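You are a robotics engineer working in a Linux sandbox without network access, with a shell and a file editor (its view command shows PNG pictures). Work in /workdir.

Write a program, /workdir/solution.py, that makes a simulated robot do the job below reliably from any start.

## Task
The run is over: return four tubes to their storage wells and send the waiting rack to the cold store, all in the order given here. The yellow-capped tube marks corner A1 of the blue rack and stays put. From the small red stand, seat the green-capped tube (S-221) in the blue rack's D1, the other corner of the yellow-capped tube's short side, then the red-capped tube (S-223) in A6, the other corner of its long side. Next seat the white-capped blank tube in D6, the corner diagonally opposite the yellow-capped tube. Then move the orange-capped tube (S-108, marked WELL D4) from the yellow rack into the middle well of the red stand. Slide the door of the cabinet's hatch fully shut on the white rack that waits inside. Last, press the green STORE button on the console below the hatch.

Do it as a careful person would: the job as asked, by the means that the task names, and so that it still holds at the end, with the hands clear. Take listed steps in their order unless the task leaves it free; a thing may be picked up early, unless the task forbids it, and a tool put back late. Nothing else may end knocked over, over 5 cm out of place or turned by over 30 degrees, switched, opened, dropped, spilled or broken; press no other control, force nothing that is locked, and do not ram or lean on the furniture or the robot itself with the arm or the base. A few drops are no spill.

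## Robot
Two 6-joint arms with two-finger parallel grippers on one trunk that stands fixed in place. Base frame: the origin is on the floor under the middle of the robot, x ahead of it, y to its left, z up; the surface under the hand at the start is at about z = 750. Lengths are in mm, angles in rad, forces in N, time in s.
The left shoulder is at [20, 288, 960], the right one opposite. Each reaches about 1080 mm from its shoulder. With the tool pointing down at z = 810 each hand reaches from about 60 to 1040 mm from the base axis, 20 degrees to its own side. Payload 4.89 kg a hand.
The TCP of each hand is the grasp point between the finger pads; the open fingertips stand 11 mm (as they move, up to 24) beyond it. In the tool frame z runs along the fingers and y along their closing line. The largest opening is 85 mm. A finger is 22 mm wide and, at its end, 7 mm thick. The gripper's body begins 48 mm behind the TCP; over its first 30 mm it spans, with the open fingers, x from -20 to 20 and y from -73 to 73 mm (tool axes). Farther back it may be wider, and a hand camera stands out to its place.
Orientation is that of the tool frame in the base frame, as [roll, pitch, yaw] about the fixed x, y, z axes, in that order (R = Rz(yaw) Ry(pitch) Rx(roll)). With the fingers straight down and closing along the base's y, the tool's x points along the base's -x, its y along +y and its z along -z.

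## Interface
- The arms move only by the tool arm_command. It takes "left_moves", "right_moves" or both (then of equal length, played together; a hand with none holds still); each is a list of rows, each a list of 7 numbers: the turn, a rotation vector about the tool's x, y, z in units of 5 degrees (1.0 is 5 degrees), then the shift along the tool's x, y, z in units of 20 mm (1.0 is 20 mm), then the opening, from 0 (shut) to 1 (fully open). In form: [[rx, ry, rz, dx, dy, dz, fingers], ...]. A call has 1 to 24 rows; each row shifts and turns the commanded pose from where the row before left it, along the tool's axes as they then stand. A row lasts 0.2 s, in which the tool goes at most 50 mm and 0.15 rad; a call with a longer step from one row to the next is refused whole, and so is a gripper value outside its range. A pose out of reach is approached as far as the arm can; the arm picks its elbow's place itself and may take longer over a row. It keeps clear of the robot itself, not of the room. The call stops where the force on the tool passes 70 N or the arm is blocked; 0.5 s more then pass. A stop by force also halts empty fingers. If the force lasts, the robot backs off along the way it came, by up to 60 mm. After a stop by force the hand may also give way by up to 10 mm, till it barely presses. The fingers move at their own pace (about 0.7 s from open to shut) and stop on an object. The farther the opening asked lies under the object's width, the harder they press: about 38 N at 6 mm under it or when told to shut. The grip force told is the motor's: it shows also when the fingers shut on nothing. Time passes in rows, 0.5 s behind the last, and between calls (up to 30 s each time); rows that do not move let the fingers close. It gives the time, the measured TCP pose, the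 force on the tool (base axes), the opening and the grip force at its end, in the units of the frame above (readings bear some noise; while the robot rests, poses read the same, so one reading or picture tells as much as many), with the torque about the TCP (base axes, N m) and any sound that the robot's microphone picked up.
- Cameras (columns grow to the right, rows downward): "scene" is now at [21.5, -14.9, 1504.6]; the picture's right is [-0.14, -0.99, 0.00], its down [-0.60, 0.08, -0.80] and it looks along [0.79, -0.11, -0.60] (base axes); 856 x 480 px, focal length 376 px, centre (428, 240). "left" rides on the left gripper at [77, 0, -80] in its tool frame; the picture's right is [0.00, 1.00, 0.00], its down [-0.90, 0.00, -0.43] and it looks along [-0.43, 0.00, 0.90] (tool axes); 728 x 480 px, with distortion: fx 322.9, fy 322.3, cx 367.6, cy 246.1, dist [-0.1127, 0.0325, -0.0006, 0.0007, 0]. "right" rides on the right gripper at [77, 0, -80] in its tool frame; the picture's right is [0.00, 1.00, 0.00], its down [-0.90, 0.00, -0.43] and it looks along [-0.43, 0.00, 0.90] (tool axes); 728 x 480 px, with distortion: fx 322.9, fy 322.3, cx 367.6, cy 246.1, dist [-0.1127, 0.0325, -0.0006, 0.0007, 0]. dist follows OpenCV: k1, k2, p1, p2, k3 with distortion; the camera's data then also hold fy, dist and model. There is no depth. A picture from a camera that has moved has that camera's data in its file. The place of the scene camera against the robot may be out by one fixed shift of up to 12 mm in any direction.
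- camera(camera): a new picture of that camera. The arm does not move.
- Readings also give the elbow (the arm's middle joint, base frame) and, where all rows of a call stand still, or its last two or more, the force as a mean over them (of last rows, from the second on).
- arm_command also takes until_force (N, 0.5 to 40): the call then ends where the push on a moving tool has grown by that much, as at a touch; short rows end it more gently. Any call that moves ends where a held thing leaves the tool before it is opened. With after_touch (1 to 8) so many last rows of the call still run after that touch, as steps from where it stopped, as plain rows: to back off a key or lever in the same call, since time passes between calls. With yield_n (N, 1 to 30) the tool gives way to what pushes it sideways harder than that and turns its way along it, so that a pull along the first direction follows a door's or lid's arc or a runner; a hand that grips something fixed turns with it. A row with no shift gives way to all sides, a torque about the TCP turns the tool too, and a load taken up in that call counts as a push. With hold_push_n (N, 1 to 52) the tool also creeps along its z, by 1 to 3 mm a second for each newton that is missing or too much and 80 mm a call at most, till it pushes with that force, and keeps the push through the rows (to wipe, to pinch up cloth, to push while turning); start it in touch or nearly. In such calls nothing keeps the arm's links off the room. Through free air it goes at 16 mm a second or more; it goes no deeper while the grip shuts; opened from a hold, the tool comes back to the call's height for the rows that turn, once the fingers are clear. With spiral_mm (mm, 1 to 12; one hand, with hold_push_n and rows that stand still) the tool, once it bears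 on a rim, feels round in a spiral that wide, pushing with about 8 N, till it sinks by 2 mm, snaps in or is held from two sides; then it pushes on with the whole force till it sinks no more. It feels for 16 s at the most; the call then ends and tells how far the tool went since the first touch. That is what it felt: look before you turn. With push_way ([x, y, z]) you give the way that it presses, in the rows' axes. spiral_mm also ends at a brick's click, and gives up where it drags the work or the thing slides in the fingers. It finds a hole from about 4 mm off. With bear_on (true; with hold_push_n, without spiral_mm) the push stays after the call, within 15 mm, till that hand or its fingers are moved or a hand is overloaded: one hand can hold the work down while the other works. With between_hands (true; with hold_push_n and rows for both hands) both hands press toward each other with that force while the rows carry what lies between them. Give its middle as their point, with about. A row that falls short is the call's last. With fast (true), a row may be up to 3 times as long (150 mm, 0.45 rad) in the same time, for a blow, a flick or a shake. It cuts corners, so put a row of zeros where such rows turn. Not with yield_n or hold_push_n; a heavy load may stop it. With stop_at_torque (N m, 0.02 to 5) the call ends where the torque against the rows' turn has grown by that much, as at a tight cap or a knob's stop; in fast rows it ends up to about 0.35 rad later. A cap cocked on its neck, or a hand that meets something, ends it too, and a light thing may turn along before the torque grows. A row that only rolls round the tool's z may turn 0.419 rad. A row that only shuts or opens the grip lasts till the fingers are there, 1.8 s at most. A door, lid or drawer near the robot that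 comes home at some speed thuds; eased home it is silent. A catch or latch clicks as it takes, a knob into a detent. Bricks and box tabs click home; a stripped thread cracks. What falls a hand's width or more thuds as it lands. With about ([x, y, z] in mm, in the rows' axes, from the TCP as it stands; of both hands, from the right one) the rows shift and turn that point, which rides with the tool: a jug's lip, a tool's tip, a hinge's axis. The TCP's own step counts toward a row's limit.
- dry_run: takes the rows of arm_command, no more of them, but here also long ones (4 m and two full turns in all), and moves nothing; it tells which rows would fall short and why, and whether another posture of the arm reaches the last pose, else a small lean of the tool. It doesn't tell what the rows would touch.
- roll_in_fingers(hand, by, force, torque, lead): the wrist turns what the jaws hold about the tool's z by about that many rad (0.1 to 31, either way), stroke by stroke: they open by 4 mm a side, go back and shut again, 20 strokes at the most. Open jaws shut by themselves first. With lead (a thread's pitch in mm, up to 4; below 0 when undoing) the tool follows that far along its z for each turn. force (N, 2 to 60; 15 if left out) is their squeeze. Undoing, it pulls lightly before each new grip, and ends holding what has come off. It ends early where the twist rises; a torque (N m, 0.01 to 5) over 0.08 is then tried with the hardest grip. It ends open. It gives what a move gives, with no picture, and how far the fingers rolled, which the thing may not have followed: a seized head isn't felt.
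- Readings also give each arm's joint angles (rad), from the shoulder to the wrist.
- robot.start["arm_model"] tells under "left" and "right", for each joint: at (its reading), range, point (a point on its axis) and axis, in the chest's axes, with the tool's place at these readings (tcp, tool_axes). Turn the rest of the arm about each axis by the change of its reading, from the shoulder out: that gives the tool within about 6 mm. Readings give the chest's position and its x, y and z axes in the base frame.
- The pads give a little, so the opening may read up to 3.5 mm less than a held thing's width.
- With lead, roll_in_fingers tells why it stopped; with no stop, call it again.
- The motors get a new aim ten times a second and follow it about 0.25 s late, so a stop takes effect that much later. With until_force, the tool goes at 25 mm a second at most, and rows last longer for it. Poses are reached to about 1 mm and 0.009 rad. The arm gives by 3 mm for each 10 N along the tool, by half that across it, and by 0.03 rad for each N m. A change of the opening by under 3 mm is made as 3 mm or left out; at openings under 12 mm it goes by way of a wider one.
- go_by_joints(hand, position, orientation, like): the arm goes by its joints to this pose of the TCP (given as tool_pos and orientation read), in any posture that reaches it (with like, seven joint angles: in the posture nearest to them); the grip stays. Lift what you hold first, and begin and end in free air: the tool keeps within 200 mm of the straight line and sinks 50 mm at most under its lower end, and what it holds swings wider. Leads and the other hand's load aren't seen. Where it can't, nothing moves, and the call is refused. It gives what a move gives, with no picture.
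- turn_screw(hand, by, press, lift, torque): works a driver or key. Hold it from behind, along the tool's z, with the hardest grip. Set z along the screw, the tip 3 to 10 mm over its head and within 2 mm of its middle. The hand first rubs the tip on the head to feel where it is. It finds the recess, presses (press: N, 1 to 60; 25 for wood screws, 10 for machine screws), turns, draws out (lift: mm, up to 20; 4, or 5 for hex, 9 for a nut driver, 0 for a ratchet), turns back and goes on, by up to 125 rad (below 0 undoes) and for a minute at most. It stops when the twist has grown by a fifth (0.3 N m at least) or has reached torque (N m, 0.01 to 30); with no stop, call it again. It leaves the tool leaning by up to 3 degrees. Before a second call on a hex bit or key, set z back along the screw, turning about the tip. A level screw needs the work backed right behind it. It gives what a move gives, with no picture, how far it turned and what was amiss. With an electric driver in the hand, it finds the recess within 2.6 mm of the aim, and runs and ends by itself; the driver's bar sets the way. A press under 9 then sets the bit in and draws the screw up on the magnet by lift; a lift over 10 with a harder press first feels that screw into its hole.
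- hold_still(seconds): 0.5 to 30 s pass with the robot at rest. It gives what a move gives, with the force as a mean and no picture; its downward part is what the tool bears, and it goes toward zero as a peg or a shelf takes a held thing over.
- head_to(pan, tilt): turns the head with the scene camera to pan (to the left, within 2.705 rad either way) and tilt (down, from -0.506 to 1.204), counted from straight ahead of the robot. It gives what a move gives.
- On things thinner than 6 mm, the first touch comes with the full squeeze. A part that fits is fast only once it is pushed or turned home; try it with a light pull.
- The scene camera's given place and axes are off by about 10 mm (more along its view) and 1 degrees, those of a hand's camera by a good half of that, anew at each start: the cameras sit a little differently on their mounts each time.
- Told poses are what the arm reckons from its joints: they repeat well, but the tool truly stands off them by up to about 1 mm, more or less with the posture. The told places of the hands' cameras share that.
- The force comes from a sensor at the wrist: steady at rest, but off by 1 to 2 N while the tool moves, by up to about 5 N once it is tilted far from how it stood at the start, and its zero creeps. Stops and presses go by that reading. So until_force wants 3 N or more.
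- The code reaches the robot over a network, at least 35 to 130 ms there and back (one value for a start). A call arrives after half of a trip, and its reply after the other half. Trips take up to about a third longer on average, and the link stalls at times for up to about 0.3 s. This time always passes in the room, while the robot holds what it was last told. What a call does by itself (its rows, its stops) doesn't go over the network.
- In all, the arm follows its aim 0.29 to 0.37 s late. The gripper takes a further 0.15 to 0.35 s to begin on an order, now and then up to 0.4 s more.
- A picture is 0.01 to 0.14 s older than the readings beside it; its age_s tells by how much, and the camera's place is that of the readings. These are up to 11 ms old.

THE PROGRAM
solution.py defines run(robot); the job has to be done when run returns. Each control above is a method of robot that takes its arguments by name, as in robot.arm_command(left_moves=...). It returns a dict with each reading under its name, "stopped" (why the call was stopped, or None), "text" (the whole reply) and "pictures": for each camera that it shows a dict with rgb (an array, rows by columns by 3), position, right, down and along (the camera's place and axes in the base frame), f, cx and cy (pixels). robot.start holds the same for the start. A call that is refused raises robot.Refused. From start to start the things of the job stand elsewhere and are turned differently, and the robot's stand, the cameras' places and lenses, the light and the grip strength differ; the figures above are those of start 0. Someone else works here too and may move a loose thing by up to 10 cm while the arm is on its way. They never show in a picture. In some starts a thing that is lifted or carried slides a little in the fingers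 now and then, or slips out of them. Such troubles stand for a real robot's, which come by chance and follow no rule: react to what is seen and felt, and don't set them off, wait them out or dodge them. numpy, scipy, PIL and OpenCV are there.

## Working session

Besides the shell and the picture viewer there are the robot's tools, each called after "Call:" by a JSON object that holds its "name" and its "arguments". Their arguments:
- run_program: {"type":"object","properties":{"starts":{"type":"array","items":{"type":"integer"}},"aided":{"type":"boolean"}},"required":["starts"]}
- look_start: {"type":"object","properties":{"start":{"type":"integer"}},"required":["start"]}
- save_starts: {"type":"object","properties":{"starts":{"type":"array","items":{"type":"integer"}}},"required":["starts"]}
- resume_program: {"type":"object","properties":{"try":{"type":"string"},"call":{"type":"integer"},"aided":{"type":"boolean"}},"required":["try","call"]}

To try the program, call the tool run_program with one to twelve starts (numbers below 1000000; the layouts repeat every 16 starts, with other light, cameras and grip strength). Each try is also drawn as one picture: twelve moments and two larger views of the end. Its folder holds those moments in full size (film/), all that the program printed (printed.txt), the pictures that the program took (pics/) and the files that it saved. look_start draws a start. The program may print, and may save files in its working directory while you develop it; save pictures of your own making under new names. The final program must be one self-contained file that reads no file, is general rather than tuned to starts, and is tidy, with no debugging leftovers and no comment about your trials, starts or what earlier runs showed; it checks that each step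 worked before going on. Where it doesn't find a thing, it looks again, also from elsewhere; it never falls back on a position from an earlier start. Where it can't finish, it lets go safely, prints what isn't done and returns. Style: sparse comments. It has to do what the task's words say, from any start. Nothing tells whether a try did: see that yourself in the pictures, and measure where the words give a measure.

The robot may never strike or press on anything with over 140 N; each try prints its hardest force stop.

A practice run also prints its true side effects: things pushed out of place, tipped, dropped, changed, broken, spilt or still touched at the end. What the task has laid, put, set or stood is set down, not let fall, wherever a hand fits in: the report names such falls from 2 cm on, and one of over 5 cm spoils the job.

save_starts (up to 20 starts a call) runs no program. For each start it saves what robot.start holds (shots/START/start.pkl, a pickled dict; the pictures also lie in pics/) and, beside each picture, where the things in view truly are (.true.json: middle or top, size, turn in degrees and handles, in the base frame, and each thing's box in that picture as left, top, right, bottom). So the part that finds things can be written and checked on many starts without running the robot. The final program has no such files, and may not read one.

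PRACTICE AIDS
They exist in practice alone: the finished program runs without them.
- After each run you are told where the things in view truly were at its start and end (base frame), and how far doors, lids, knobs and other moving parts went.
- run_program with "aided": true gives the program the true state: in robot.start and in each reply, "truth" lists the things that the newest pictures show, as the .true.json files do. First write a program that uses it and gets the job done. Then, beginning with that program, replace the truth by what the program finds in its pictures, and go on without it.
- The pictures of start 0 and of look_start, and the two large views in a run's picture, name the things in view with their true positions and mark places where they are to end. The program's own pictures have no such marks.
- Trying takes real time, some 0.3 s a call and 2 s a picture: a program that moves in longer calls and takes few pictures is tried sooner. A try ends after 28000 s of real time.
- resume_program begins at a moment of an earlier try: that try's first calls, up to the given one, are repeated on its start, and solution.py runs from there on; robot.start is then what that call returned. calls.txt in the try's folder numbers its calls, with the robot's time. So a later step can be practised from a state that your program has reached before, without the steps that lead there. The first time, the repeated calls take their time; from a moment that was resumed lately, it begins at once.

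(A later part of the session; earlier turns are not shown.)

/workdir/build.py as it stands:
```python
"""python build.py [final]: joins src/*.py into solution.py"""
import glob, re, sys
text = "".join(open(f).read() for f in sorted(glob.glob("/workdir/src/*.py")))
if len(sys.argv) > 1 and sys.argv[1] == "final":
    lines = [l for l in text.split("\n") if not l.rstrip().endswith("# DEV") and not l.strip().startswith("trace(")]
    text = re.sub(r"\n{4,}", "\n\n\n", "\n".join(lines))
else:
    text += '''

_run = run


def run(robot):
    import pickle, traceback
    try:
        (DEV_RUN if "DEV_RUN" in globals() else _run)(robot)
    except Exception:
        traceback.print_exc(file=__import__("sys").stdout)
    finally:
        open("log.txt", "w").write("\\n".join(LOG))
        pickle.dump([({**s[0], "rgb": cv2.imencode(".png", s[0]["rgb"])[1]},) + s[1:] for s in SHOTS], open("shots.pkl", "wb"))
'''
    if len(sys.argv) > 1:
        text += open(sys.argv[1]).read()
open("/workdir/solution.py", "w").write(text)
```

```bash
cd /workdir && for s in 7 3 9 12; do echo "=== $s"; grep -E "^(COLOUR|loose|hold|seated|FAILED)" runs/018_start$s/log.txt | cut -c1-100; done; grep -E "^DROP" runs/018_start9/log.txt | tail -1 | cut -c1-400; rm -rf keep/src_v3; cp -r src keep/src_v3
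```

```text
=== 7
COLOUR green
FAILED the tube slipped out of the fingers
loose 0.37 [518.88, -199.66, 756.25] [0.97, 0.26, 0.0]
hold [-0.49, -1.25, 4.25, -0.01, -0.0] 1
seated 3.3
COLOUR red
FAILED the tube slipped out of the fingers
loose 0.69 [544.88, -314.06, 799.95] [0.0, 0.0, 1.0]
hold [1.39, -1.19, 5.99, 0.01, 0.01] 1
seated 23.98
seated 3.1
COLOUR white
FAILED the tube slipped out of the fingers
loose 0.73 [568.28, -308.86, 782.25] [-1.0, 0.09, 0.0]
hold [-0.1, -1.03, 3.0, -0.01, -0.01] 1
seated 4.36
COLOUR orange
FAILED the tube slipped out of the fingers
loose 0.62 [486.38, -146.36, 799.95] [0.0, 0.0, 1.0]
hold [-0.9, -1.2, 4.88, -0.01, -0.0] 1
seated 3.47
=== 3
COLOUR green
FAILED the tube slipped out of the fingers
loose 0.6 [528.52, 43.1, 774.28] [0.0, 0.0, 1.0]
hold [-0.99, 1.22, 3.48, -0.0, -0.0] 1
seated 4.04
COLOUR red
FAILED the tube slipped out of the fingers
loose 0.54 [492.12, 104.2, 774.28] [0.0, 0.0, 1.0]
hold [-1.11, 1.74, 3.43, 0.01, -0.0] 1
seated 3.58
COLOUR white
FAILED the tube slipped out of the fingers
loose 0.64 [489.52, 75.6, 756.58] [0.64, 0.77, 0.0]
hold [-0.61, 1.48, 2.7, -0.0, 0.0] 1
seated 4.31
COLOUR orange
FAILED the tube slipped out of the fingers
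loose 0.47 [557.12, 184.8, 774.28] [0.0, 0.0, 1.0]
hold [-0.31, 0.79, 1.95, -0.0, -0.01] 1
seated 4.17
=== 9
COLOUR green
FAILED the tube slipped out of the fingers
loose 0.61 [529.87, 90.56, 773.93] [0.0, 0.0, 1.0]
hold [0.08, -0.65, 3.45, -0.01, 0.01] 1
seated 4.03
COLOUR red
FAILED the tube slipped out of the fingers
loose 0.54 [519.47, 84.06, 773.93] [0.0, 0.0, 1.0]
hold [0.42, -0.14, 3.68, -0.0, 0.01] 1
seated 3.2
COLOUR white
FAILED the tube slipped out of the fingers
loose 0.64 [531.17, 100.96, 756.23] [-0.77, 0.64, 0.0]
hold [-0.73, -0.1, 2.03, -0.02, 0.0] 1
seated 5.15
COLOUR orange
FAILED the tube slipped out of the fingers
loose 0.39 [484.37, 152.96, 773.93] [0.0, 0.0, 1.0]
loose 0.39 [488.27, 181.56, 799.93] [0.0, 0.0, 1.0]
FAILED the fingers did not close on a cap
loose 0.39 [515.57, 191.96, 756.23] [1.0, 0.0, 0.0]
hold [0.04, -0.45, 3.68, -0.01, 0.0] 1
seated 3.4
=== 12
COLOUR green
FAILED the tube slipped out of the fingers
loose 0.35 [515.39, 150.7, 756.34] [0.97, 0.26, 0.0]
hold [-0.39, -0.21, 3.04, -0.01, 0.01] 1
seated 3.62
COLOUR red
FAILED the tube slipped out of the fingers
loose 0.49 [523.19, 50.6, 774.04] [0.0, 0.0, 1.0]
hold [-0.68, 0.05, 3.39, 0.0, 0.0] 1
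seated 3.37
COLOUR white
FAILED the tube slipped out of the fingers
loose 0.64 [489.39, 75.3, 756.34] [-0.26, 0.97, 0.0]
hold [0.03, -0.19, 4.54, 0.01, -0.0] 1
seated 3.02
COLOUR orange
FAILED the tube slipped out of the fingers
loose 0.42 [484.19, 179.3, 774.04] [0.0, 0.0, 1.0]
loose 0.4 [537.49, 167.6, 756.34] [0.71, 0.71, 0.0]
hold [-0.89, -0.17, 3.91, -0.01, 0.01] 1
seated 3.36
DROP [('sample tube', [558.0, -79.0, 775.0], 0), ('blank tube', [613.0, -7.0, 775.0], 0), ('sample tube', [524.0, 192.0, 757.0], 89), ('tube cap', [502.0, 192.0, 757.0], 89), ('tube cap', [570.0, 25.0, 797.0], 0), ('tube cap', [613.0, -7.0, 797.0], 0)]
```

```bash
cd /workdir && python build.py
```

```text
(no output)
```

Call:
{"name": "run_program", "arguments": {"starts": [2400,36801,48002,59203,70404,81605,92806,104007,115208,126409,137610,148811]}}

```text
start 2400: the program ran to its end; ended at 214 s after 133 calls; force stops 0; side effects: none; picture: runs/019_start2400/film.png
truly, at the start (base frame, mm): sample tube middle [470.0, 218.0, 775.0], turned -90.0 degrees; blue rack well d-one top [541.0, -85.0, 753.0], turned 38.0 degrees; sample tube middle [470.0, 162.0, 775.0], turned -90.0 degrees; blue rack well a-six top [579.0, 13.0, 753.0], turned 38.0 degrees; blank tube middle [470.0, 190.0, 775.0], turned -90.0 degrees; blue rack well d-six top [612.0, -30.0, 753.0], turned 38.0 degrees; sample tube middle [583.0, 175.0, 775.0], turned -90.0 degrees; small tube stand centre well top [470.0, 190.0, 753.0], turned -90.0 degrees; hatch sliding door middle [1067.0, -21.0, 1283.0], slid to 142.0 (shut 0.0, open 232.0); store button middle [818.0, 335.0, 799.0], slid to -0.0 (shut 0.0, open 3.0); expired sample tube middle [508.0, -43.0, 775.0], turned 50.0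 degrees; clear guard door middle [651.0, 611.0, 1416.0], turned to 0.0 degrees (shut 0.0, open 60.0)
truly, at the end (base frame, mm): blue rack well d-one top [541.0, -85.0, 753.0], turned 38.0 degrees; sample tube middle [579.0, 13.0, 775.0], turned -90.0 degrees; blue rack well a-six top [579.0, 13.0, 753.0], turned 38.0 degrees; blank tube middle [612.0, -29.0, 775.0], turned -90.0 degrees; blue rack well d-six top [612.0, -30.0, 753.0], turned 38.0 degrees; sample tube middle [470.0, 190.0, 775.0], turned -90.0 degrees; small tube stand centre well top [470.0, 190.0, 753.0], turned -90.0 degrees; hatch sliding door middle [1067.0, 121.0, 1283.0], slid to -0.0 (shut 0.0, open 232.0); store button middle [818.0, 335.0, 799.0], slid to -0.0 (shut 0.0, open 3.0); expired sample tube middle [508.0, -43.0, 775.0], turned 50.0 degrees; emergency stop knob middle [855.0, 408.0, 819.0], slid to 0.0 (shut 0.0, open 6.0); fetch button middle [818.0, 295.0, 799.0], slid to -0.0 (shut 0.0, open 3.0); vortexer cup middle [705.0, 325.0, 824.0], slid to -0.0 (shut 0.0, open 3.0); cell main switch middle [855.0, 238.0, 801.0], turned to 90.0 degrees (shut 0.0, open 90.0); vortexer mode dial middle [632.0, 342.0, 817.0], turned to 0.0 degrees (shut 0.0, open 90.0); tube rack middle [610.0, 130.0, 763.0], turned -90.0 degrees
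truly, parts that move: hatch sliding door slides from 0 (shut) to 232 (open) mm: 142 at the start, -0 to 142 on the way, -0 at the end; store button slides from 0 (shut) to 3 (open) mm: -0 at the start, -0 to 2.5 on the way, -0 at the end; clear guard door turns from 0 (shut) to 60 (open) degrees: 0 at the start, 0 to 0 on the way, 0 at the end; warmer temperature dial turns from 0 (shut) to 180 (open) degrees: 0 at the start, 0 to 0 on the way, 0 at the end; vortexer mode dial turns from 0 (shut) to 90 (open) degrees: 0 at the start, 0 to 0 on the way, 0 at the end; vortexer cup slides from 0 (shut) to 3 (open) mm: -0 at the start, -0 to -0 on the way, -0 at the end; scan button slides from 0 (shut) to 3 (open) mm: -0 at the start, -0 to -0 on the way, -0 at the end; transfer carriage slides from 0 (shut) to 330 (open) mm: 0 at the start, 0 to 0 on the way, 0 at the end
All steps are done.

start 36801: the program ran to its end; ended at 208 s after 133 calls; force stops 0; side effects: none; picture: runs/019_start36801/film.png
truly, at the start (base frame, mm): sample tube middle [470.0, 218.0, 775.0], turned -90.0 degrees; blue rack well d-one top [534.0, 9.0, 753.0], turned -100.0 degrees; sample tube middle [470.0, 162.0, 775.0], turned -90.0 degrees; blue rack well a-six top [572.0, -89.0, 753.0], turned -100.0 degrees; blank tube middle [470.0, 190.0, 775.0], turned -90.0 degrees; blue rack well d-six top [519.0, -80.0, 753.0], turned -100.0 degrees; sample tube middle [583.0, 175.0, 775.0], turned -90.0 degrees; small tube stand centre well top [470.0, 190.0, 753.0], turned -90.0 degrees; hatch sliding door middle [1067.0, -21.0, 1283.0], slid to 142.0 (shut 0.0, open 232.0); store button middle [818.0, 335.0, 799.0], slid to -0.0 (shut 0.0, open 3.0);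 expired sample tube middle [587.0, 0.0, 775.0], turned -88.0 degrees
truly, at the end (base frame, mm): sample tube middle [534.0, 8.0, 775.0], turned -90.0 degrees; blue rack well d-one top [534.0, 9.0, 753.0], turned -99.0 degrees; blue rack well a-six top [572.0, -89.0, 753.0], turned -99.0 degrees; blue rack well d-six top [519.0, -80.0, 753.0], turned -99.0 degrees; sample tube middle [470.0, 190.0, 775.0], turned -90.0 degrees; small tube stand centre well top [470.0, 190.0, 753.0], turned -90.0 degrees; hatch sliding door middle [1067.0, 121.0, 1283.0], slid to -0.0 (shut 0.0, open 232.0); store button middle [818.0, 335.0, 799.0], slid to -0.0 (shut 0.0, open 3.0); expired sample tube middle [587.0, 0.0, 775.0], turned -87.0 degrees; emergency stop knob middle [855.0, 408.0, 819.0], slid to 0.0 (shut 0.0, open 6.0); fetch button middle [818.0, 295.0, 799.0], slid to -0.0 (shut 0.0, open 3.0); vortexer cup middle [705.0, 325.0, 824.0], slid to -0.0 (shut 0.0, open 3.0); cell main switch middle [855.0, 238.0, 801.0], turned to 90.0 degrees (shut 0.0, open 90.0); vortexer mode dial middle [632.0, 342.0, 817.0], turned to 0.0 degrees (shut 0.0, open 90.0); tube rack middle [610.0, 130.0, 763.0], turned -90.0 degrees; scan button middle [805.0, 18.0, 797.0], slid to -0.0 (shut 0.0, open 3.0)
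truly, parts that move: hatch sliding door slides from 0 (shut) to 232 (open) mm: 142 at the start, -0 to 142 on the way, -0 at the end; store button slides from 0 (shut) to 3 (open) mm: -0 at the start, -0 to 2.5 on the way, -0 at the end; warmer temperature dial turns from 0 (shut) to 180 (open) degrees: 0 at the start, 0 to 0 on the way, 0 at the end; vortexer mode dial turns from 0 (shut) to 90 (open) degrees: 0 at the start, 0 to 0 on the way, 0 at the end; vortexer cup slides from 0 (shut) to 3 (open) mm: -0 at the start, -0 to -0 on the way, -0 at the end; scan button slides from 0 (shut) to 3 (open) mm: -0 at the start, -0 to -0 on the way, -0 at the end; transfer carriage slides from 0 (shut) to 330 (open) mm: 0 at the start, 0 to 0 on the way, 0 at the end; cell main switch turns from 0 (shut) to 90 (open) degrees: 90 at the start, 90 to 90 on the way, 90 at the end
All steps are done.

start 48002: the program ran to its end; ended at 215 s after 133 calls; force stops 0; side effects: none; picture: runs/019_start48002/film.png
truly, at the start (base frame, mm): sample tube middle [470.0, 218.0, 775.0], turned -90.0 degrees; blue rack well d-one top [475.0, -16.0, 753.0], turned -31.0 degrees; blue rack well a-six top [579.0, -16.0, 753.0], turned -31.0 degrees; blank tube middle [470.0, 190.0, 775.0], turned -90.0 degrees; blue rack well d-six top [552.0, -62.0, 753.0], turned -31.0 degrees; sample tube middle [583.0, 175.0, 775.0], turned -90.0 degrees; small tube stand centre well top [470.0, 190.0, 753.0], turned -90.0 degrees; hatch sliding door middle [1067.0, -21.0, 1283.0], slid to 142.0 (shut 0.0, open 232.0); store button middle [818.0, 335.0, 799.0], slid to -0.0 (shut 0.0, open 3.0)
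truly, at the end (base frame, mm): sample tube middle [474.0, -17.0, 775.0], turned -90.0 degrees; blue rack well d-one top [475.0, -16.0, 753.0], turned -31.0 degrees; sample tube middle [579.0, -16.0, 775.0], turned -90.0 degrees; blue rack well a-six top [580.0, -16.0, 753.0], turned -31.0 degrees; blank tube middle [552.0, -62.0, 775.0], turned -90.0 degrees; blue rack well d-six top [552.0, -62.0, 753.0], turned -31.0 degrees; sample tube middle [470.0, 190.0, 775.0], turned -90.0 degrees; small tube stand centre well top [470.0, 190.0, 753.0], turned -90.0 degrees; hatch sliding door middle [1067.0, 121.0, 1283.0], slid to -0.0 (shut 0.0, open 232.0); store button middle [818.0, 335.0, 799.0], slid to -0.0 (shut 0.0, open 3.0); expired sample tube middle [502.0, 30.0, 775.0], turned -19.0 degrees; emergency stop knob middle [855.0, 408.0, 819.0], slid to 0.0 (shut 0.0, open 6.0); fetch button middle [818.0, 295.0, 799.0], slid to -0.0 (shut 0.0, open 3.0); vortexer cup middle [705.0, 325.0, 824.0], slid to -0.0 (shut 0.0, open 3.0); cell main switch middle [855.0, 238.0, 801.0], turned to 90.0 degrees (shut 0.0, open 90.0); vortexer mode dial middle [632.0, 342.0, 817.0], turned to 0.0 degrees (shut 0.0, open 90.0)
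truly, parts that move: hatch sliding door slides from 0 (shut) to 232 (open) mm: 142 at the start, -0 to 142.7 on the way, -0 at the end; store button slides from 0 (shut) to 3 (open) mm: -0 at the start, -0 to 3 on the way, -0 at the end; warmer temperature dial turns from 0 (shut) to 180 (open) degrees: 0 at the start, 0 to 0 on the way, 0 at the end; warmer start button slides from 0 (shut) to 3 (open) mm: -0 at the start, -0 to -0 on the way, -0 at the end; vortexer mode dial turns from 0 (shut) to 90 (open) degrees: 0 at the start, 0 to 0 on the way, 0 at the end; vortexer cup slides from 0 (shut) to 3 (open) mm: -0 at the start, -0 to -0 on the way, -0 at the end; scan button slides from 0 (shut) to 3 (open) mm: -0 at the start, -0 to -0 on the way, -0 at the end; transfer carriage slides from 0 (shut) to 330 (open) mm: 0 at the start, 0 to 0 on the way, 0 at the end
All steps are done.

start 59203: the program ran to its end; ended at 207 s after 137 calls; force stops 0; side effects: none; picture: runs/019_start59203/film.png
truly, at the start (base frame, mm): sample tube middle [470.0, 218.0, 775.0], turned -90.0 degrees; blue rack well d-one top [588.0, -8.0, 753.0], turned 166.0 degrees; blue rack well a-six top [488.0, -38.0, 753.0], turned 166.0 degrees; blank tube middle [470.0, 190.0, 775.0], turned -90.0 degrees; blue rack well d-six top [501.0, 14.0, 753.0], turned 166.0 degrees; small tube stand centre well top [470.0, 190.0, 753.0], turned -90.0 degrees; hatch sliding door middle [1067.0, -21.0, 1283.0], slid to 142.0 (shut 0.0, open 232.0); store button middle [818.0, 335.0, 799.0], slid to -0.0 (shut 0.0, open 3.0); expired sample tube middle [575.0, -60.0, 775.0], turned 178.0 degrees; clear guard door middle [651.0, 611.0, 1416.0], turned to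 0.0 degrees (shut 0.0, open 60.0)
truly, at the end (base frame, mm): sample tube middle [589.0, -8.0, 775.0], turned -90.0 degrees; blue rack well d-one top [588.0, -8.0, 753.0], turned 166.0 degrees; sample tube middle [488.0, -38.0, 775.0], turned -90.0 degrees; blue rack well a-six top [488.0, -38.0, 753.0], turned 166.0 degrees; blank tube middle [501.0, 14.0, 775.0], turned -90.0 degrees; blue rack well d-six top [501.0, 14.0, 753.0], turned 166.0 degrees; sample tube middle [471.0, 189.0, 775.0], turned -90.0 degrees; small tube stand centre well top [470.0, 190.0, 753.0], turned -90.0 degrees; hatch sliding door middle [1067.0, 121.0, 1283.0], slid to -0.0 (shut 0.0, open 232.0); store button middle [818.0, 335.0, 799.0], slid to -0.0 (shut 0.0, open 3.0); expired sample tube middle [575.0, -60.0, 775.0], turned 178.0 degrees; emergency stop knob middle [855.0, 408.0, 819.0], slid to 0.0 (shut 0.0, open 6.0); fetch button middle [818.0, 295.0, 799.0], slid to -0.0 (shut 0.0, open 3.0); vortexer cup middle [705.0, 325.0, 824.0], slid to -0.0 (shut 0.0, open 3.0); cell main switch middle [855.0, 238.0, 801.0], turned to 90.0 degrees (shut 0.0, open 90.0); vortexer mode dial middle [632.0, 342.0, 817.0], turned to 0.0 degrees (shut 0.0, open 90.0)
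truly, parts that move: hatch sliding door slides from 0 (shut) to 232 (open) mm: 142 at the start, -0 to 143 on the way, -0 at the end; store button slides from 0 (shut) to 3 (open) mm: -0 at the start, -0 to 3 on the way, -0 at the end; clear guard door turns from 0 (shut) to 60 (open) degrees: 0 at the start, 0 to 0 on the way, 0 at the end; warmer temperature dial turns from 0 (shut) to 180 (open) degrees: 0 at the start, 0 to 0 on the way, 0 at the end; warmer start button slides from 0 (shut) to 3 (open) mm: -0 at the start, -0 to -0 on the way, -0 at the end; vortexer mode dial turns from 0 (shut) to 90 (open) degrees: 0 at the start, 0 to 0 on the way, 0 at the end; vortexer cup slides from 0 (shut) to 3 (open) mm: -0 at the start, -0 to -0 on the way, -0 at the end; scan button slides from 0 (shut) to 3 (open) mm: -0 at the start, -0 to -0 on the way, -0 at the end
All steps are done.

start 70404: the program ran to its end; ended at 222 s after 136 calls; force stops 0; side effects: none; picture: runs/019_start70404/film.png
truly, at the start (base frame, mm): sample tube middle [470.0, 218.0, 775.0], turned -90.0 degrees; blue rack well d-one top [484.0, -33.0, 753.0], turned -17.0 degrees; blue rack well a-six top [586.0, -7.0, 753.0], turned -17.0 degrees; blank tube middle [470.0, 190.0, 775.0], turned -90.0 degrees; blue rack well d-six top [570.0, -59.0, 753.0], turned -17.0 degrees; small tube stand centre well top [470.0, 190.0, 753.0], turned -90.0 degrees; hatch sliding door middle [1067.0, -21.0, 1283.0], slid to 142.0 (shut 0.0, open 232.0); store button middle [818.0, 335.0, 799.0], slid to -0.0 (shut 0.0, open 3.0); clear guard door middle [651.0, 611.0, 1416.0], turned to 0.0 degrees (shut 0.0, open 60.0)
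truly, at the end (base frame, mm): sample tube middle [484.0, -33.0, 775.0], turned -90.0 degrees; blue rack well d-one top [484.0, -33.0, 753.0], turned -17.0 degrees; sample tube middle [586.0, -7.0, 775.0], turned -90.0 degrees; blue rack well a-six top [586.0, -7.0, 753.0], turned -17.0 degrees; blank tube middle [571.0, -59.0, 775.0], turned -90.0 degrees; blue rack well d-six top [570.0, -59.0, 753.0], turned -17.0 degrees; sample tube middle [471.0, 190.0, 775.0], turned -90.0 degrees; small tube stand centre well top [470.0, 190.0, 753.0], turned -90.0 degrees; hatch sliding door middle [1067.0, 121.0, 1283.0], slid to -0.0 (shut 0.0, open 232.0); store button middle [818.0, 335.0, 799.0], slid to -0.0 (shut 0.0, open 3.0); expired sample tube middle [500.0, 19.0, 775.0], turned -5.0 degrees; emergency stop knob middle [855.0, 408.0, 819.0], slid to 0.0 (shut 0.0, open 6.0); fetch button middle [818.0, 295.0, 799.0], slid to -0.0 (shut 0.0, open 3.0); vortexer cup middle [705.0, 325.0, 824.0], slid to -0.0 (shut 0.0, open 3.0); cell main switch middle [855.0, 238.0, 801.0], turned to 90.0 degrees (shut 0.0, open 90.0); vortexer mode dial middle [632.0, 342.0, 817.0], turned to 0.0 degrees (shut 0.0, open 90.0)
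truly, parts that move: hatch sliding door slides from 0 (shut) to 232 (open) mm: 142 at the start, -0 to 142 on the way, -0 at the end; store button slides from 0 (shut) to 3 (open) mm: -0 at the start, -0 to 3 on the way, -0 at the end; clear guard door turns from 0 (shut) to 60 (open) degrees: 0 at the start, 0 to 0 on the way, 0 at the end; warmer temperature dial turns from 0 (shut) to 180 (open) degrees: 0 at the start, 0 to 0 on the way, 0 at the end; warmer start button slides from 0 (shut) to 3 (open) mm: -0 at the start, -0 to -0 on the way, -0 at the end; vortexer mode dial turns from 0 (shut) to 90 (open) degrees: 0 at the start, 0 to 0 on the way, 0 at the end; vortexer cup slides from 0 (shut) to 3 (open) mm: -0 at the start, -0 to -0 on the way, -0 at the end; scan button slides from 0 (shut) to 3 (open) mm: -0 at the start, -0 to -0 on the way, -0 at the end
Traceback (most recent call last):
  File "solution.py", line 1151, in run
    step()
    ~~~~^^
  File "solution.py", line 1117, in press_store
    arm.go(self.above(button, 200))
    ~~~~~~^^^^^^^^^^^^^^^^^^^^^^^^^
  File "solution.py", line 678, in go
    raise Failed(f"the hand did not get to its place ({self.stopped or 'out of reach'})")
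<run_path>.Failed: the hand did not get to its place (out of reach)
Stopped: the hand did not get to its place (out of reach). Not done: press STORE.

start 81605: the program ran to its end; ended at 206 s after 133 calls; force stops 0; side effects: none; picture: runs/019_start81605/film.png
truly, at the start (base frame, mm): blue rack well d-one top [483.0, 39.0, 753.0], turned -107.0 degrees; blue rack well a-six top [507.0, -63.0, 753.0], turned -107.0 degrees; blue rack well d-six top [456.0, -47.0, 753.0], turned -107.0 degrees; small tube stand centre well top [470.0, 190.0, 753.0], turned -90.0 degrees; hatch sliding door middle [1067.0, -21.0, 1283.0], slid to 142.0 (shut 0.0, open 232.0); store button middle [818.0, 335.0, 799.0], slid to -0.0 (shut 0.0, open 3.0)
truly, at the end (base frame, mm): sample tube middle [482.0, 39.0, 775.0], turned -90.0 degrees; blue rack well d-one top [483.0, 39.0, 753.0], turned -107.0 degrees; sample tube middle [508.0, -63.0, 775.0], turned -90.0 degrees; blue rack well a-six top [507.0, -63.0, 753.0], turned -107.0 degrees; blank tube middle [456.0, -47.0, 775.0], turned -90.0 degrees; blue rack well d-six top [456.0, -47.0, 753.0], turned -107.0 degrees; sample tube middle [470.0, 190.0, 775.0], turned -90.0 degrees; small tube stand centre well top [470.0, 190.0, 753.0], turned -90.0 degrees; hatch sliding door middle [1067.0, 121.0, 1283.0], slid to -0.0 (shut 0.0, open 232.0); store button middle [818.0, 335.0, 799.0], slid to -0.0 (shut 0.0, open 3.0); expired sample tube middle [534.0, 23.0, 775.0], turned -95.0 degrees; emergency stop knob middle [855.0, 408.0, 819.0], slid to 0.0 (shut 0.0, open 6.0); fetch button middle [818.0, 295.0, 799.0], slid to -0.0 (shut 0.0, open 3.0); vortexer cup middle [705.0, 325.0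, 824.0], slid to -0.0 (shut 0.0, open 3.0); cell main switch middle [855.0, 238.0, 801.0], turned to 90.0 degrees (shut 0.0, open 90.0); vortexer mode dial middle [632.0, 342.0, 817.0], turned to 0.0 degrees (shut 0.0, open 90.0)
truly, parts that move: hatch sliding door slides from 0 (shut) to 232 (open) mm: 142 at the start, -0 to 142.6 on the way, -0 at the end; store button slides from 0 (shut) to 3 (open) mm: -0 at the start, -0 to 2.5 on the way, -0 at the end; warmer temperature dial turns from 0 (shut) to 180 (open) degrees: 0 at the start, 0 to 0 on the way, 0 at the end; vortexer mode dial turns from 0 (shut) to 90 (open) degrees: 0 at the start, 0 to 0 on the way, 0 at the end; warmer start button slides from 0 (shut) to 3 (open) mm: -0 at the start, -0 to -0 on the way, -0 at the end; vortexer cup slides from 0 (shut) to 3 (open) mm: -0 at the start, -0 to -0 on the way, -0 at the end; scan button slides from 0 (shut) to 3 (open) mm: -0 at the start, -0 to -0 on the way, -0 at the end; transfer carriage slides from 0 (shut) to 330 (open) mm: 0 at the start, 0 to 0 on the way, 0 at the end
All steps are done.

start 92806: the program ran to its end; ended at 224 s after 139 calls; force stops 0; side effects: none; picture: runs/019_start92806/film.png
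truly, at the start (base frame, mm): sample tube middle [470.0, 218.0, 775.0], turned -90.0 degrees; blue rack well d-one top [567.0, -86.0, 753.0], turned 72.0 degrees; sample tube middle [470.0, 162.0, 775.0], turned -90.0 degrees; blue rack well a-six top [543.0, 16.0, 753.0], turned 72.0 degrees; blank tube middle [470.0, 190.0, 775.0], turned -90.0 degrees; blue rack well d-six top [594.0, -1.0, 753.0], turned 72.0 degrees; sample tube middle [583.0, 175.0, 775.0], turned -90.0 degrees; small tube stand centre well top [470.0, 190.0, 753.0], turned -90.0 degrees; hatch sliding door middle [1067.0, -21.0, 1283.0], slid to 142.0 (shut 0.0, open 232.0); store button middle [818.0, 335.0, 799.0], slid to -0.0 (shut 0.0, open 3.0); expired sample tube middle [516.0, -70.0, 775.0], turned 84.0 degrees; clear guard door middle [651.0, 611.0, 1416.0], turned to 0.0 degrees (shut 0.0, open 60.0)
truly, at the end (base frame, mm): sample tube middle [568.0, -86.0, 775.0], turned -89.0 degrees; blue rack well d-one top [567.0, -86.0, 753.0], turned 72.0 degrees; sample tube middle [543.0, 16.0, 775.0], turned -90.0 degrees; blue rack well a-six top [543.0, 16.0, 753.0], turned 72.0 degrees; blank tube middle [595.0, -1.0, 775.0], turned -90.0 degrees; blue rack well d-six top [595.0, -1.0, 753.0], turned 72.0 degrees; sample tube middle [471.0, 190.0, 775.0], turned -90.0 degrees; small tube stand centre well top [470.0, 190.0, 753.0], turned -90.0 degrees; hatch sliding door middle [1067.0, 121.0, 1283.0], slid to -0.0 (shut 0.0, open 232.0); store button middle [818.0, 335.0, 799.0], slid to -0.0 (shut 0.0, open 3.0); expired sample tube middle [516.0, -70.0, 775.0], turned 84.0 degrees; emergency stop knob middle [855.0, 408.0, 819.0], slid to 0.0 (shut 0.0, open 6.0); fetch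 button middle [818.0, 295.0, 799.0], slid to -0.0 (shut 0.0, open 3.0); vortexer cup middle [705.0, 325.0, 824.0], slid to -0.0 (shut 0.0, open 3.0); cell main switch middle [855.0, 238.0, 801.0], turned to 90.0 degrees (shut 0.0, open 90.0); vortexer mode dial middle [632.0, 342.0, 817.0], turned to 0.0 degrees (shut 0.0, open 90.0)
truly, parts that move: hatch sliding door slides from 0 (shut) to 232 (open) mm: 142 at the start, -0 to 142 on the way, -0 at the end; store button slides from 0 (shut) to 3 (open) mm: -0 at the start, -0 to 2.6 on the way, -0 at the end; clear guard door turns from 0 (shut) to 60 (open) degrees: 0 at the start, 0 to 0 on the way, 0 at the end; warmer temperature dial turns from 0 (shut) to 180 (open) degrees: 0 at the start, 0 to 0 on the way, 0 at the end; warmer start button slides from 0 (shut) to 3 (open) mm: -0 at the start, -0 to -0 on the way, -0 at the end; vortexer mode dial turns from 0 (shut) to 90 (open) degrees: 0 at the start, 0 to 0 on the way, 0 at the end; vortexer cup slides from 0 (shut) to 3 (open) mm: -0 at the start, -0 to -0 on the way, -0 at the end; scan button slides from 0 (shut) to 3 (open) mm: -0 at the start, -0 to -0 on the way, -0 at the end
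All steps are done.

start 104007: the program ran to its end; ended at 203 s after 133 calls; force stops 0; side effects: none; picture: runs/019_start104007/film.png
truly, at the start (base frame, mm): blue rack well d-one top [603.0, -264.0, 753.0], turned -176.0 degrees; sample tube middle [470.0, -138.0, 775.0], turned -90.0 degrees; blue rack well a-six top [517.0, -324.0, 753.0], turned -176.0 degrees; blank tube middle [470.0, -110.0, 775.0], turned -90.0 degrees; blue rack well d-six top [513.0, -271.0, 753.0], turned -176.0 degrees; small tube stand centre well top [470.0, -110.0, 753.0], turned -90.0 degrees; hatch sliding door middle [1067.0, -321.0, 1283.0], slid to 142.0 (shut 0.0, open 232.0); store button middle [818.0, 35.0, 799.0], slid to -0.0 (shut 0.0, open 3.0); expired sample tube middle [607.0, -318.0, 775.0], turned -164.0 degrees; clear guard door middle [650.0, 311.0, 1416.0], turned to 0.0 degrees (shut 0.0, open 60.0)
truly, at the end (base frame, mm): blue rack well d-one top [603.0, -264.0, 753.0], turned -176.0 degrees; sample tube middle [518.0, -324.0, 775.0], turned -90.0 degrees; blue rack well a-six top [517.0, -324.0, 753.0], turned -176.0 degrees; blank tube middle [513.0, -271.0, 775.0], turned -89.0 degrees; blue rack well d-six top [513.0, -270.0, 753.0], turned -176.0 degrees; small tube stand centre well top [470.0, -110.0, 753.0], turned -90.0 degrees; hatch sliding door middle [1067.0, -179.0, 1283.0], slid to -0.0 (shut 0.0, open 232.0); store button middle [818.0, 35.0, 799.0], slid to -0.0 (shut 0.0, open 3.0); expired sample tube middle [607.0, -318.0, 775.0], turned -164.0 degrees; emergency stop knob middle [855.0, 108.0, 819.0], slid to 0.0 (shut 0.0, open 6.0); fetch button middle [818.0, -5.0, 799.0], slid to -0.0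 (shut 0.0, open 3.0); vortexer cup middle [705.0, 25.0, 824.0], slid to -0.0 (shut 0.0, open 3.0); cell main switch middle [855.0, -62.0, 801.0], turned to 90.0 degrees (shut 0.0, open 90.0); vortexer mode dial middle [632.0, 42.0, 817.0], turned to 0.0 degrees (shut 0.0, open 90.0); tube rack middle [610.0, -170.0, 763.0], turned -90.0 degrees; scan button middle [805.0, -282.0, 797.0], slid to -0.0 (shut 0.0, open 3.0)
truly, parts that move: hatch sliding door slides from 0 (shut) to 232 (open) mm: 142 at the start, -0 to 142.2 on the way, -0 at the end; store button slides from 0 (shut) to 3 (open) mm: -0 at the start, -0 to 3 on the way, -0 at the end; clear guard door turns from 0 (shut) to 60 (open) degrees: 0 at the start, 0 to 0 on the way, 0 at the end; warmer temperature dial turns from 0 (shut) to 180 (open) degrees: 0 at the start, 0 to 0 on the way, 0 at the end; warmer start button slides from 0 (shut) to 3 (open) mm: -0 at the start, -0 to -0 on the way, -0 at the end; vortexer mode dial turns from 0 (shut) to 90 (open) degrees: 0 at the start, 0 to 0 on the way, 0 at the end; vortexer cup slides from 0 (shut) to 3 (open) mm: -0 at the start, -0 to -0 on the way, -0 at the end; fetch button slides from 0 (shut) to 3 (open) mm: -0 at the start, -0 to -0 on the way, -0 at the end
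All steps are done.

start 115208: the program ran to its end; ended at 220 s after 136 calls; force stops 0; side effects: none; picture: runs/019_start115208/film.png
truly, at the start (base frame, mm): sample tube middle [470.0, 218.0, 775.0], turned -90.0 degrees; blue rack well d-one top [492.0, -19.0, 753.0], turned -12.0 degrees; sample tube middle [470.0, 162.0, 775.0], turned -90.0 degrees; blue rack well a-six top [592.0, 15.0, 753.0], turned -12.0 degrees; blank tube middle [470.0, 190.0, 775.0], turned -90.0 degrees; blue rack well d-six top [580.0, -38.0, 753.0], turned -12.0 degrees; sample tube middle [583.0, 175.0, 775.0], turned -90.0 degrees; small tube stand centre well top [470.0, 190.0, 753.0], turned -90.0 degrees; hatch sliding door middle [1067.0, -21.0, 1283.0], slid to 142.0 (shut 0.0, open 232.0); store button middle [818.0, 335.0, 799.0], slid to -0.0 (shut 0.0, open 3.0); expired sample tube middle [504.0, 34.0, 775.0], turned 0.0 degrees; clear guard door middle [651.0, 611.0, 1416.0], turned to 0.0 degrees (shut 0.0, open 60.0)
truly, at the end (base frame, mm): sample tube middle [492.0, -19.0, 775.0], turned -90.0 degrees; blue rack well d-one top [492.0, -19.0, 753.0], turned -12.0 degrees; sample tube middle [592.0, 15.0, 775.0], turned -90.0 degrees; blue rack well a-six top [592.0, 15.0, 753.0], turned -12.0 degrees; blank tube middle [581.0, -39.0, 775.0], turned -90.0 degrees; blue rack well d-six top [580.0, -38.0, 753.0], turned -12.0 degrees; sample tube middle [470.0, 190.0, 775.0], turned -90.0 degrees; small tube stand centre well top [470.0, 190.0, 753.0], turned -90.0 degrees; hatch sliding door middle [1067.0, 121.0, 1283.0], slid to -0.0 (shut 0.0, open 232.0); store button middle [818.0, 335.0, 799.0], slid to -0.0 (shut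 0.0, open 3.0); expired sample tube middle [504.0, 34.0, 775.0], turned 0.0 degrees; emergency stop knob middle [855.0, 408.0, 819.0], slid to 0.0 (shut 0.0, open 6.0); fetch button middle [818.0, 295.0, 799.0], slid to -0.0 (shut 0.0, open 3.0); vortexer cup middle [705.0, 325.0, 824.0], slid to -0.0 (shut 0.0, open 3.0); cell main switch middle [855.0, 238.0, 801.0], turned to 90.0 degrees (shut 0.0, open 90.0); vortexer mode dial middle [632.0, 342.0, 817.0], turned to 0.0 degrees (shut 0.0, open 90.0)
truly, parts that move: hatch sliding door slides from 0 (shut) to 232 (open) mm: 142 at the start, -0 to 142 on the way, -0 at the end; store button slides from 0 (shut) to 3 (open) mm: -0 at the start, -0 to 2.5 on the way, -0 at the end; clear guard door turns from 0 (shut) to 60 (open) degrees: 0 at the start, 0 to 0 on the way, 0 at the end; warmer temperature dial turns from 0 (shut) to 180 (open) degrees: 0 at the start, 0 to 0 on the way, 0 at the end; vortexer mode dial turns from 0 (shut) to 90 (open) degrees: 0 at the start, 0 to 0 on the way, 0 at the end; vortexer cup slides from 0 (shut) to 3 (open) mm: -0 at the start, -0 to -0 on the way, -0 at the end; scan button slides from 0 (shut) to 3 (open) mm: -0 at the start, -0 to -0 on the way, -0 at the end; transfer carriage slides from 0 (shut) to 330 (open) mm: 0 at the start, 0 to 0 on the way, 0 at the end
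All steps are done.

start 126409: the program ran to its end; ended at 214 s after 133 calls; force stops 0; side effects: none; picture: runs/019_start126409/film.png
truly, at the start (base frame, mm): sample tube middle [470.0, 218.0, 775.0], turned -90.0 degrees; blue rack well d-one top [558.0, -79.0, 753.0], turned 53.0 degrees; sample tube middle [470.0, 162.0, 775.0], turned -90.0 degrees; blue rack well a-six top [570.0, 25.0, 753.0], turned 53.0 degrees; blank tube middle [470.0, 190.0, 775.0], turned -90.0 degrees; blue rack well d-six top [613.0, -8.0, 753.0], turned 53.0 degrees; sample tube middle [583.0, 175.0, 775.0], turned -90.0 degrees; small tube stand centre well top [470.0, 190.0, 753.0], turned -90.0 degrees; hatch sliding door middle [1067.0, -21.0, 1283.0], slid to 142.0 (shut 0.0, open 232.0); store button middle [818.0, 335.0, 799.0], slid to -0.0 (shut 0.0, open 3.0); expired sample tube middle [515.0, -46.0, 775.0], turned 65.0 degrees; clear guard door middle [650.0, 611.0, 1416.0], turned to 0.0 degrees (shut 0.0, open 60.0)
truly, at the end (base frame, mm): sample tube middle [559.0, -79.0, 775.0], turned -90.0 degrees; blue rack well d-one top [558.0, -79.0, 753.0], turned 53.0 degrees; sample tube middle [569.0, 25.0, 775.0], turned -90.0 degrees; blue rack well a-six top [570.0, 25.0, 753.0], turned 53.0 degrees; blank tube middle [613.0, -7.0, 775.0], turned -90.0 degrees; blue rack well d-six top [613.0, -8.0, 753.0], turned 53.0 degrees; sample tube middle [470.0, 190.0, 775.0], turned -90.0 degrees; small tube stand centre well top [470.0, 190.0, 753.0], turned -90.0 degrees; hatch sliding door middle [1067.0, 121.0, 1283.0], slid to -0.0 (shut 0.0, open 232.0); store button middle [818.0, 335.0, 799.0], slid to -0.0 (shut 0.0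, open 3.0); expired sample tube middle [515.0, -46.0, 775.0], turned 65.0 degrees; emergency stop knob middle [855.0, 408.0, 819.0], slid to 0.0 (shut 0.0, open 6.0); fetch button middle [818.0, 295.0, 799.0], slid to -0.0 (shut 0.0, open 3.0); vortexer cup middle [705.0, 325.0, 824.0], slid to -0.0 (shut 0.0, open 3.0); cell main switch middle [855.0, 238.0, 801.0], turned to 90.0 degrees (shut 0.0, open 90.0); vortexer mode dial middle [632.0, 342.0, 817.0], turned to 0.0 degrees (shut 0.0, open 90.0)
truly, parts that move: hatch sliding door slides from 0 (shut) to 232 (open) mm: 142 at the start, -0 to 142.5 on the way, -0 at the end; store button slides from 0 (shut) to 3 (open) mm: -0 at the start, -0 to 3 on the way, -0 at the end; clear guard door turns from 0 (shut) to 60 (open) degrees: 0 at the start, 0 to 0 on the way, 0 at the end; warmer temperature dial turns from 0 (shut) to 180 (open) degrees: 0 at the start, 0 to 0 on the way, 0 at the end; vortexer mode dial turns from 0 (shut) to 90 (open) degrees: 0 at the start, 0 to 0 on the way, 0 at the end; vortexer cup slides from 0 (shut) to 3 (open) mm: -0 at the start, -0 to -0 on the way, -0 at the end; scan button slides from 0 (shut) to 3 (open) mm: -0 at the start, -0 to -0 on the way, -0 at the end; transfer carriage slides from 0 (shut) to 330 (open) mm: 0 at the start, 0 to 0 on the way, 0 at the end
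All steps are done.

start 137610: the program ran to its end; ended at 213 s after 134 calls; force stops 0; side effects: none; picture: runs/019_start137610/film.png
truly, at the start (base frame, mm): sample tube middle [470.0, 218.0, 775.0], turned -90.0 degrees; blue rack well d-one top [556.0, 34.0, 753.0], turned -176.0 degrees; blue rack well a-six top [470.0, -26.0, 753.0], turned -176.0 degrees; blank tube middle [470.0, 190.0, 775.0], turned -90.0 degrees; blue rack well d-six top [466.0, 27.0, 753.0], turned -176.0 degrees; sample tube middle [583.0, 175.0, 775.0], turned -90.0 degrees; small tube stand centre well top [470.0, 190.0, 753.0], turned -90.0 degrees; hatch sliding door middle [1067.0, -21.0, 1283.0], slid to 142.0 (shut 0.0, open 232.0); store button middle [818.0, 335.0, 799.0], slid to -0.0 (shut 0.0, open 3.0)
truly, at the end (base frame, mm): sample tube middle [556.0, 34.0, 775.0], turned -89.0 degrees; blue rack well d-one top [556.0, 34.0, 753.0], turned -176.0 degrees; sample tube middle [470.0, -27.0, 775.0], turned -90.0 degrees; blue rack well a-six top [470.0, -27.0, 753.0], turned -176.0 degrees; blank tube middle [466.0, 27.0, 775.0], turned -90.0 degrees; blue rack well d-six top [466.0, 27.0, 753.0], turned -176.0 degrees; sample tube middle [469.0, 190.0, 775.0], turned -90.0 degrees; small tube stand centre well top [470.0, 190.0, 753.0], turned -90.0 degrees; hatch sliding door middle [1067.0, 121.0, 1283.0], slid to -0.0 (shut 0.0, open 232.0); store button middle [818.0, 335.0, 799.0], slid to -0.0 (shut 0.0, open 3.0); expired sample tube middle [560.0, -20.0, 775.0], turned -164.0 degrees; emergency stop knob middle [855.0, 408.0, 819.0], slid to 0.0 (shut 0.0, open 6.0); fetch button middle [818.0, 295.0, 799.0], slid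 to -0.0 (shut 0.0, open 3.0); vortexer cup middle [705.0, 325.0, 824.0], slid to -0.0 (shut 0.0, open 3.0); cell main switch middle [855.0, 238.0, 801.0], turned to 90.0 degrees (shut 0.0, open 90.0); vortexer mode dial middle [632.0, 342.0, 817.0], turned to 0.0 degrees (shut 0.0, open 90.0)
truly, parts that move: hatch sliding door slides from 0 (shut) to 232 (open) mm: 142 at the start, -0 to 142 on the way, -0 at the end; store button slides from 0 (shut) to 3 (open) mm: -0 at the start, -0 to 3 on the way, -0 at the end; warmer temperature dial turns from 0 (shut) to 180 (open) degrees: 0 at the start, 0 to 0 on the way, 0 at the end; vortexer mode dial turns from 0 (shut) to 90 (open) degrees: 0 at the start, 0 to 0 on the way, 0 at the end; vortexer cup slides from 0 (shut) to 3 (open) mm: -0 at the start, -0 to -0 on the way, -0 at the end; scan button slides from 0 (shut) to 3 (open) mm: -0 at the start, -0 to -0 on the way, -0 at the end; cell main switch turns from 0 (shut) to 90 (open) degrees: 90 at the start, 90 to 90 on the way, 90 at the end; transfer carriage slides from 0 (shut) to 330 (open) mm: 0 at the start, 0 to 0 on the way, 0 at the end
Traceback (most recent call last):
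  File "solution.py", line 1151, in run
    step()
    ~~~~^^
  File "solution.py", line 1117, in press_store
    arm.go(self.above(button, 200))
    ~~~~~~^^^^^^^^^^^^^^^^^^^^^^^^^
  File "solution.py", line 678, in go
    raise Failed(f"the hand did not get to its place ({self.stopped or 'out of reach'})")
<run_path>.Failed: the hand did not get to its place (out of reach)
Stopped: the hand did not get to its place (out of reach). Not done: press STORE.

start 148811: the program ran to its end; ended at 212 s after 133 calls; force stops 0; side effects: none; picture: runs/019_start148811/film.png
truly, at the start (base frame, mm): sample tube middle [470.0, 218.0, 775.0], turned -90.0 degrees; blue rack well d-one top [526.0, 22.0, 753.0], turned -124.0 degrees; sample tube middle [470.0, 162.0, 775.0], turned -90.0 degrees; blue rack well a-six top [520.0, -82.0, 753.0], turned -124.0 degrees; blank tube middle [470.0, 190.0, 775.0], turned -90.0 degrees; blue rack well d-six top [475.0, -52.0, 753.0], turned -124.0 degrees; sample tube middle [583.0, 175.0, 775.0], turned -90.0 degrees; small tube stand centre well top [470.0, 190.0, 753.0], turned -90.0 degrees; hatch sliding door middle [1067.0, -21.0, 1283.0], slid to 142.0 (shut 0.0, open 232.0); store button middle [818.0, 335.0, 799.0], slid to -0.0 (shut 0.0, open 3.0); expired sample tube middle [571.0, -8.0, 775.0], turned -112.0 degrees; clear guard door middle [651.0, 611.0, 1416.0], turned to 0.0 degrees (shut 0.0, open 60.0)
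truly, at the end (base frame, mm): sample tube middle [526.0, 22.0, 775.0], turned -90.0 degrees; blue rack well d-one top [526.0, 22.0, 753.0], turned -124.0 degrees; blue rack well a-six top [520.0, -83.0, 753.0], turned -124.0 degrees; blank tube middle [475.0, -52.0, 775.0], turned -90.0 degrees; blue rack well d-six top [475.0, -52.0, 753.0], turned -124.0 degrees; sample tube middle [471.0, 190.0, 775.0], turned -90.0 degrees; small tube stand centre well top [470.0, 190.0, 753.0], turned -90.0 degrees; hatch sliding door middle [1067.0, 121.0, 1283.0], slid to -0.0 (shut 0.0, open 232.0); store button middle [818.0, 335.0, 799.0], slid to -0.0 (shut 0.0, open 3.0); expired sample tube middle [571.0, -8.0, 775.0], turned -112.0 degrees; emergency stop knob middle [855.0, 408.0, 819.0], slid to 0.0 (shut 0.0, open 6.0); fetch button middle [818.0, 295.0, 799.0], slid to -0.0 (shut 0.0, open 3.0); vortexer cup middle [705.0, 325.0, 824.0], slid to -0.0 (shut 0.0, open 3.0); cell main switch middle [855.0, 238.0, 801.0], turned to 90.0 degrees (shut 0.0, open 90.0); vortexer mode dial middle [632.0, 342.0, 817.0], turned to 0.0 degrees (shut 0.0, open 90.0); tube rack middle [610.0, 130.0, 763.0], turned -90.0 degrees
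truly, parts that move: hatch sliding door slides from 0 (shut) to 232 (open) mm: 142 at the start, -0 to 142 on the way, -0 at the end; store button slides from 0 (shut) to 3 (open) mm: -0 at the start, -0 to 2.6 on the way, -0 at the end; clear guard door turns from 0 (shut) to 60 (open) degrees: 0 at the start, 0 to 0 on the way, 0 at the end; warmer temperature dial turns from 0 (shut) to 180 (open) degrees: 0 at the start, 0 to 0 on the way, 0 at the end; vortexer mode dial turns from 0 (shut) to 90 (open) degrees: 0 at the start, 0 to 0 on the way, 0 at the end; vortexer cup slides from 0 (shut) to 3 (open) mm: -0 at the start, -0 to -0 on the way, -0 at the end; scan button slides from 0 (shut) to 3 (open) mm: -0 at the start, -0 to -0 on the way, -0 at the end; transfer carriage slides from 0 (shut) to 330 (open) mm: 0 at the start, 0 to 0 on the way, 0 at the end
All steps are done.
```

```bash
cd /workdir; for s in 70404 137610 2400 48002; do echo == $s; awk '/^===== press/{f=1} f' runs/019_start$s/log.txt | cut -c1-330; done; for s in 70404 92806 115208 59203; do echo == $s;  grep -E "^(hold|seated|FAILED|shut|door)" runs/019_start$s/log.txt | tr '\n' ';'; echo; done
```

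```text
== 70404
===== press STORE
      204.9 [766.6, 123.8, 1083.8] w 85.2 0.1 [0.9, -0.1, 0.0]  
      205.9 [787.6, 123.4, 1050.1] w 85.2 0.0 [0.6, 0.0, 0.3]  
   pic 35
      208.4 [836.6, 332.7, 899.8] w 85.2 0.3 [-0.3, -0.3, -0.1]  
   pic 36
button [817.67, 336.18, 802.13]
      210.6 [837.0, 332.5, 899.5] w 0.0 26.2 [0.1, -0.9, 0.2]  
      211.8 [817.8, 335.5, 839.3] w 0.0 26.1 [0.1, 0.5, 0.0]  
      215.0 [818.0, 335.2, 823.1] w 0.0 25.0 [-2.2, 0.3, 11.7]  click
      216.6 [817.4, 336.8, 943.9] w 0.0 26.3 [0.7, 0.0, -0.2]  
      218.0 [817.4, 336.7, 944.0] w 16.1 0.1 [1.0, 0.2, -0.3]  
      221.6 [817.3, 336.9, 1014.3] w 16.1 0.0 [0.8, -0.2, -0.4]  
== 137610
===== press STORE
      197.1 [790.4, 117.0, 1093.7] w 85.3 0.1 [0.7, 0.6, 0.0]  
      198.2 [810.6, 117.6, 1049.8] w 85.3 0.1 [0.9, 0.0, 1.0]  
   pic 34
      200.7 [837.7, 333.1, 900.4] w 85.3 0.0 [0.0, -0.5, 0.8]  
   pic 35
button [818.16, 334.41, 801.54]
      202.7 [837.6, 332.6, 900.0] w 0.0 31.1 [0.0, -0.5, 0.6]  
      203.8 [817.5, 334.7, 839.4] w 0.0 31.2 [1.5, -0.5, 1.8]  
      207.0 [817.8, 334.7, 822.7] w 0.0 29.9 [-2.9, 1.1, 12.7]  click
      208.5 [817.7, 335.0, 943.4] w 0.0 30.5 [0.4, 0.5, 0.6]  
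      209.9 [817.8, 334.9, 943.5] w 15.8 0.0 [0.4, 0.7, 0.1]  
      213.4 [817.7, 335.0, 1013.4] w 15.8 0.0 [0.7, 0.0, 0.0]  
== 2400
===== press STORE
      200.6 [785.3, 112.8, 1111.3] w 85.2 0.2 [-0.3, -0.4, 0.0]  
      201.7 [805.0, 113.7, 1049.6] w 85.2 0.1 [0.6, 0.1, -0.2]  
   pic 34
      204.2 [838.0, 333.0, 900.4] w 85.2 0.0 [0.2, -0.6, 0.1]  
   pic 35
button [818.39, 335.12, 801.7]
      206.4 [838.2, 333.4, 900.0] w 0.0 33.8 [-0.3, -0.7, -0.3]  
      207.5 [817.9, 334.7, 840.1] w 0.0 33.9 [-0.2, 0.0, 0.3]  
      210.9 [818.6, 335.3, 823.4] w 0.0 32.1 [-0.8, -0.5, 2.2] stopped in row 12 (left hand): the force on the tool changed by as much as was asked; the commanded pose now lies on the row's line, as far along as the tool got click
      212.5 [817.8, 335.2, 948.9] w 0.0 33.6 [-0.4, 0.1, -0.4]  
      214.4 [817.7, 335.1, 948.9] w 85.2 0.0 [-0.2, 0.4, -0.3]  
== 48002
===== press STORE
      201.9 [734.8, 115.2, 1103.1] w 85.2 0.2 [0.7, -0.3, 0.4]  
      203.1 [754.8, 115.2, 1049.6] w 85.2 0.2 [0.7, -0.4, 0.3]  
   pic 34
      205.6 [835.4, 332.1, 899.5] w 85.2 0.0 [0.4, -0.8, 0.2]  
   pic 35
button [816.48, 332.97, 801.44]
      207.6 [835.4, 331.6, 899.4] w 0.0 17.5 [1.0, -0.9, 0.3]  
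      208.8 [816.6, 333.0, 839.6] w 0.0 17.4 [0.1, -0.5, 0.3]  
      211.9 [816.2, 333.4, 820.9] w 0.0 12.3 [-0.9, -0.4, 8.7]  click
      213.5 [816.5, 333.5, 948.0] w 0.0 17.2 [0.1, -0.4, -0.5]  
      215.4 [816.5, 333.4, 948.2] w 85.2 0.1 [0.2, -0.4, 0.1]  
== 70404
hold [-0.04, -0.58, 2.84, 0.01, -0.0] 1;seated 2.94;hold [0.09, -0.18, 3.17, 0.01, 0.0] 1;seated 2.1;hold [0.26, -0.31, 2.65, -0.0, -0.0] 1;seated 3.42;hold [-0.46, -0.22, 3.29, 0.01, 0.0] 1;seated 2.49;door [1063.75, 89.16, 1238.05] [-0.0, 1.0, 0.0] 0.0 139.0;shut? True -2.57 -5.0;
== 92806
hold [0.42, 0.37, 3.06, -0.01, -0.0] 1;seated 2.96;hold [0.2, 0.3, 3.36, -0.0, -0.0] 1;seated 2.66;hold [0.54, 0.2, 2.76, -0.0, -0.0] 1;seated 2.76;hold [0.27, 0.29, 2.92, 0.0, -0.0] 1;seated 2.8;door [1062.83, 89.59, 1239.01] [-0.0, 1.0, 0.0] 0.0 138.0;shut? True -1.72 -5.0;
== 115208
hold [0.02, 1.17, 2.91, 0.0, -0.0] 1;seated 2.8;hold [0.4, 0.9, 2.29, -0.0, -0.01] 1;seated 3.61;hold [1.85, 0.26, 0.16, 0.0, 0.0] 1;seated 28.64;seated 2.8;hold [0.46, 0.87, 3.4, 0.01, -0.01] 1;seated 2.51;door [1061.54, 89.35, 1238.83] [-0.0, 1.0, 0.0] 0.0 138.0;shut? True -1.4 -5.0;
== 59203
hold [0.49, 0.95, 2.35, -0.0, -0.01] 1;seated 3.17;hold [-0.09, 0.71, 2.97, 0.0, -0.0] 1;seated 2.65;hold [0.15, 0.97, 3.21, -0.01, -0.01] 1;seated 2.71;hold [-0.06, 1.09, 3.05, 0.01, -0.01] 1;seated 2.46;door [1063.16, 88.04, 1238.07] [-0.0, 1.0, 0.0] 0.0 139.0;shut? True -1.07 -5.0;
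```

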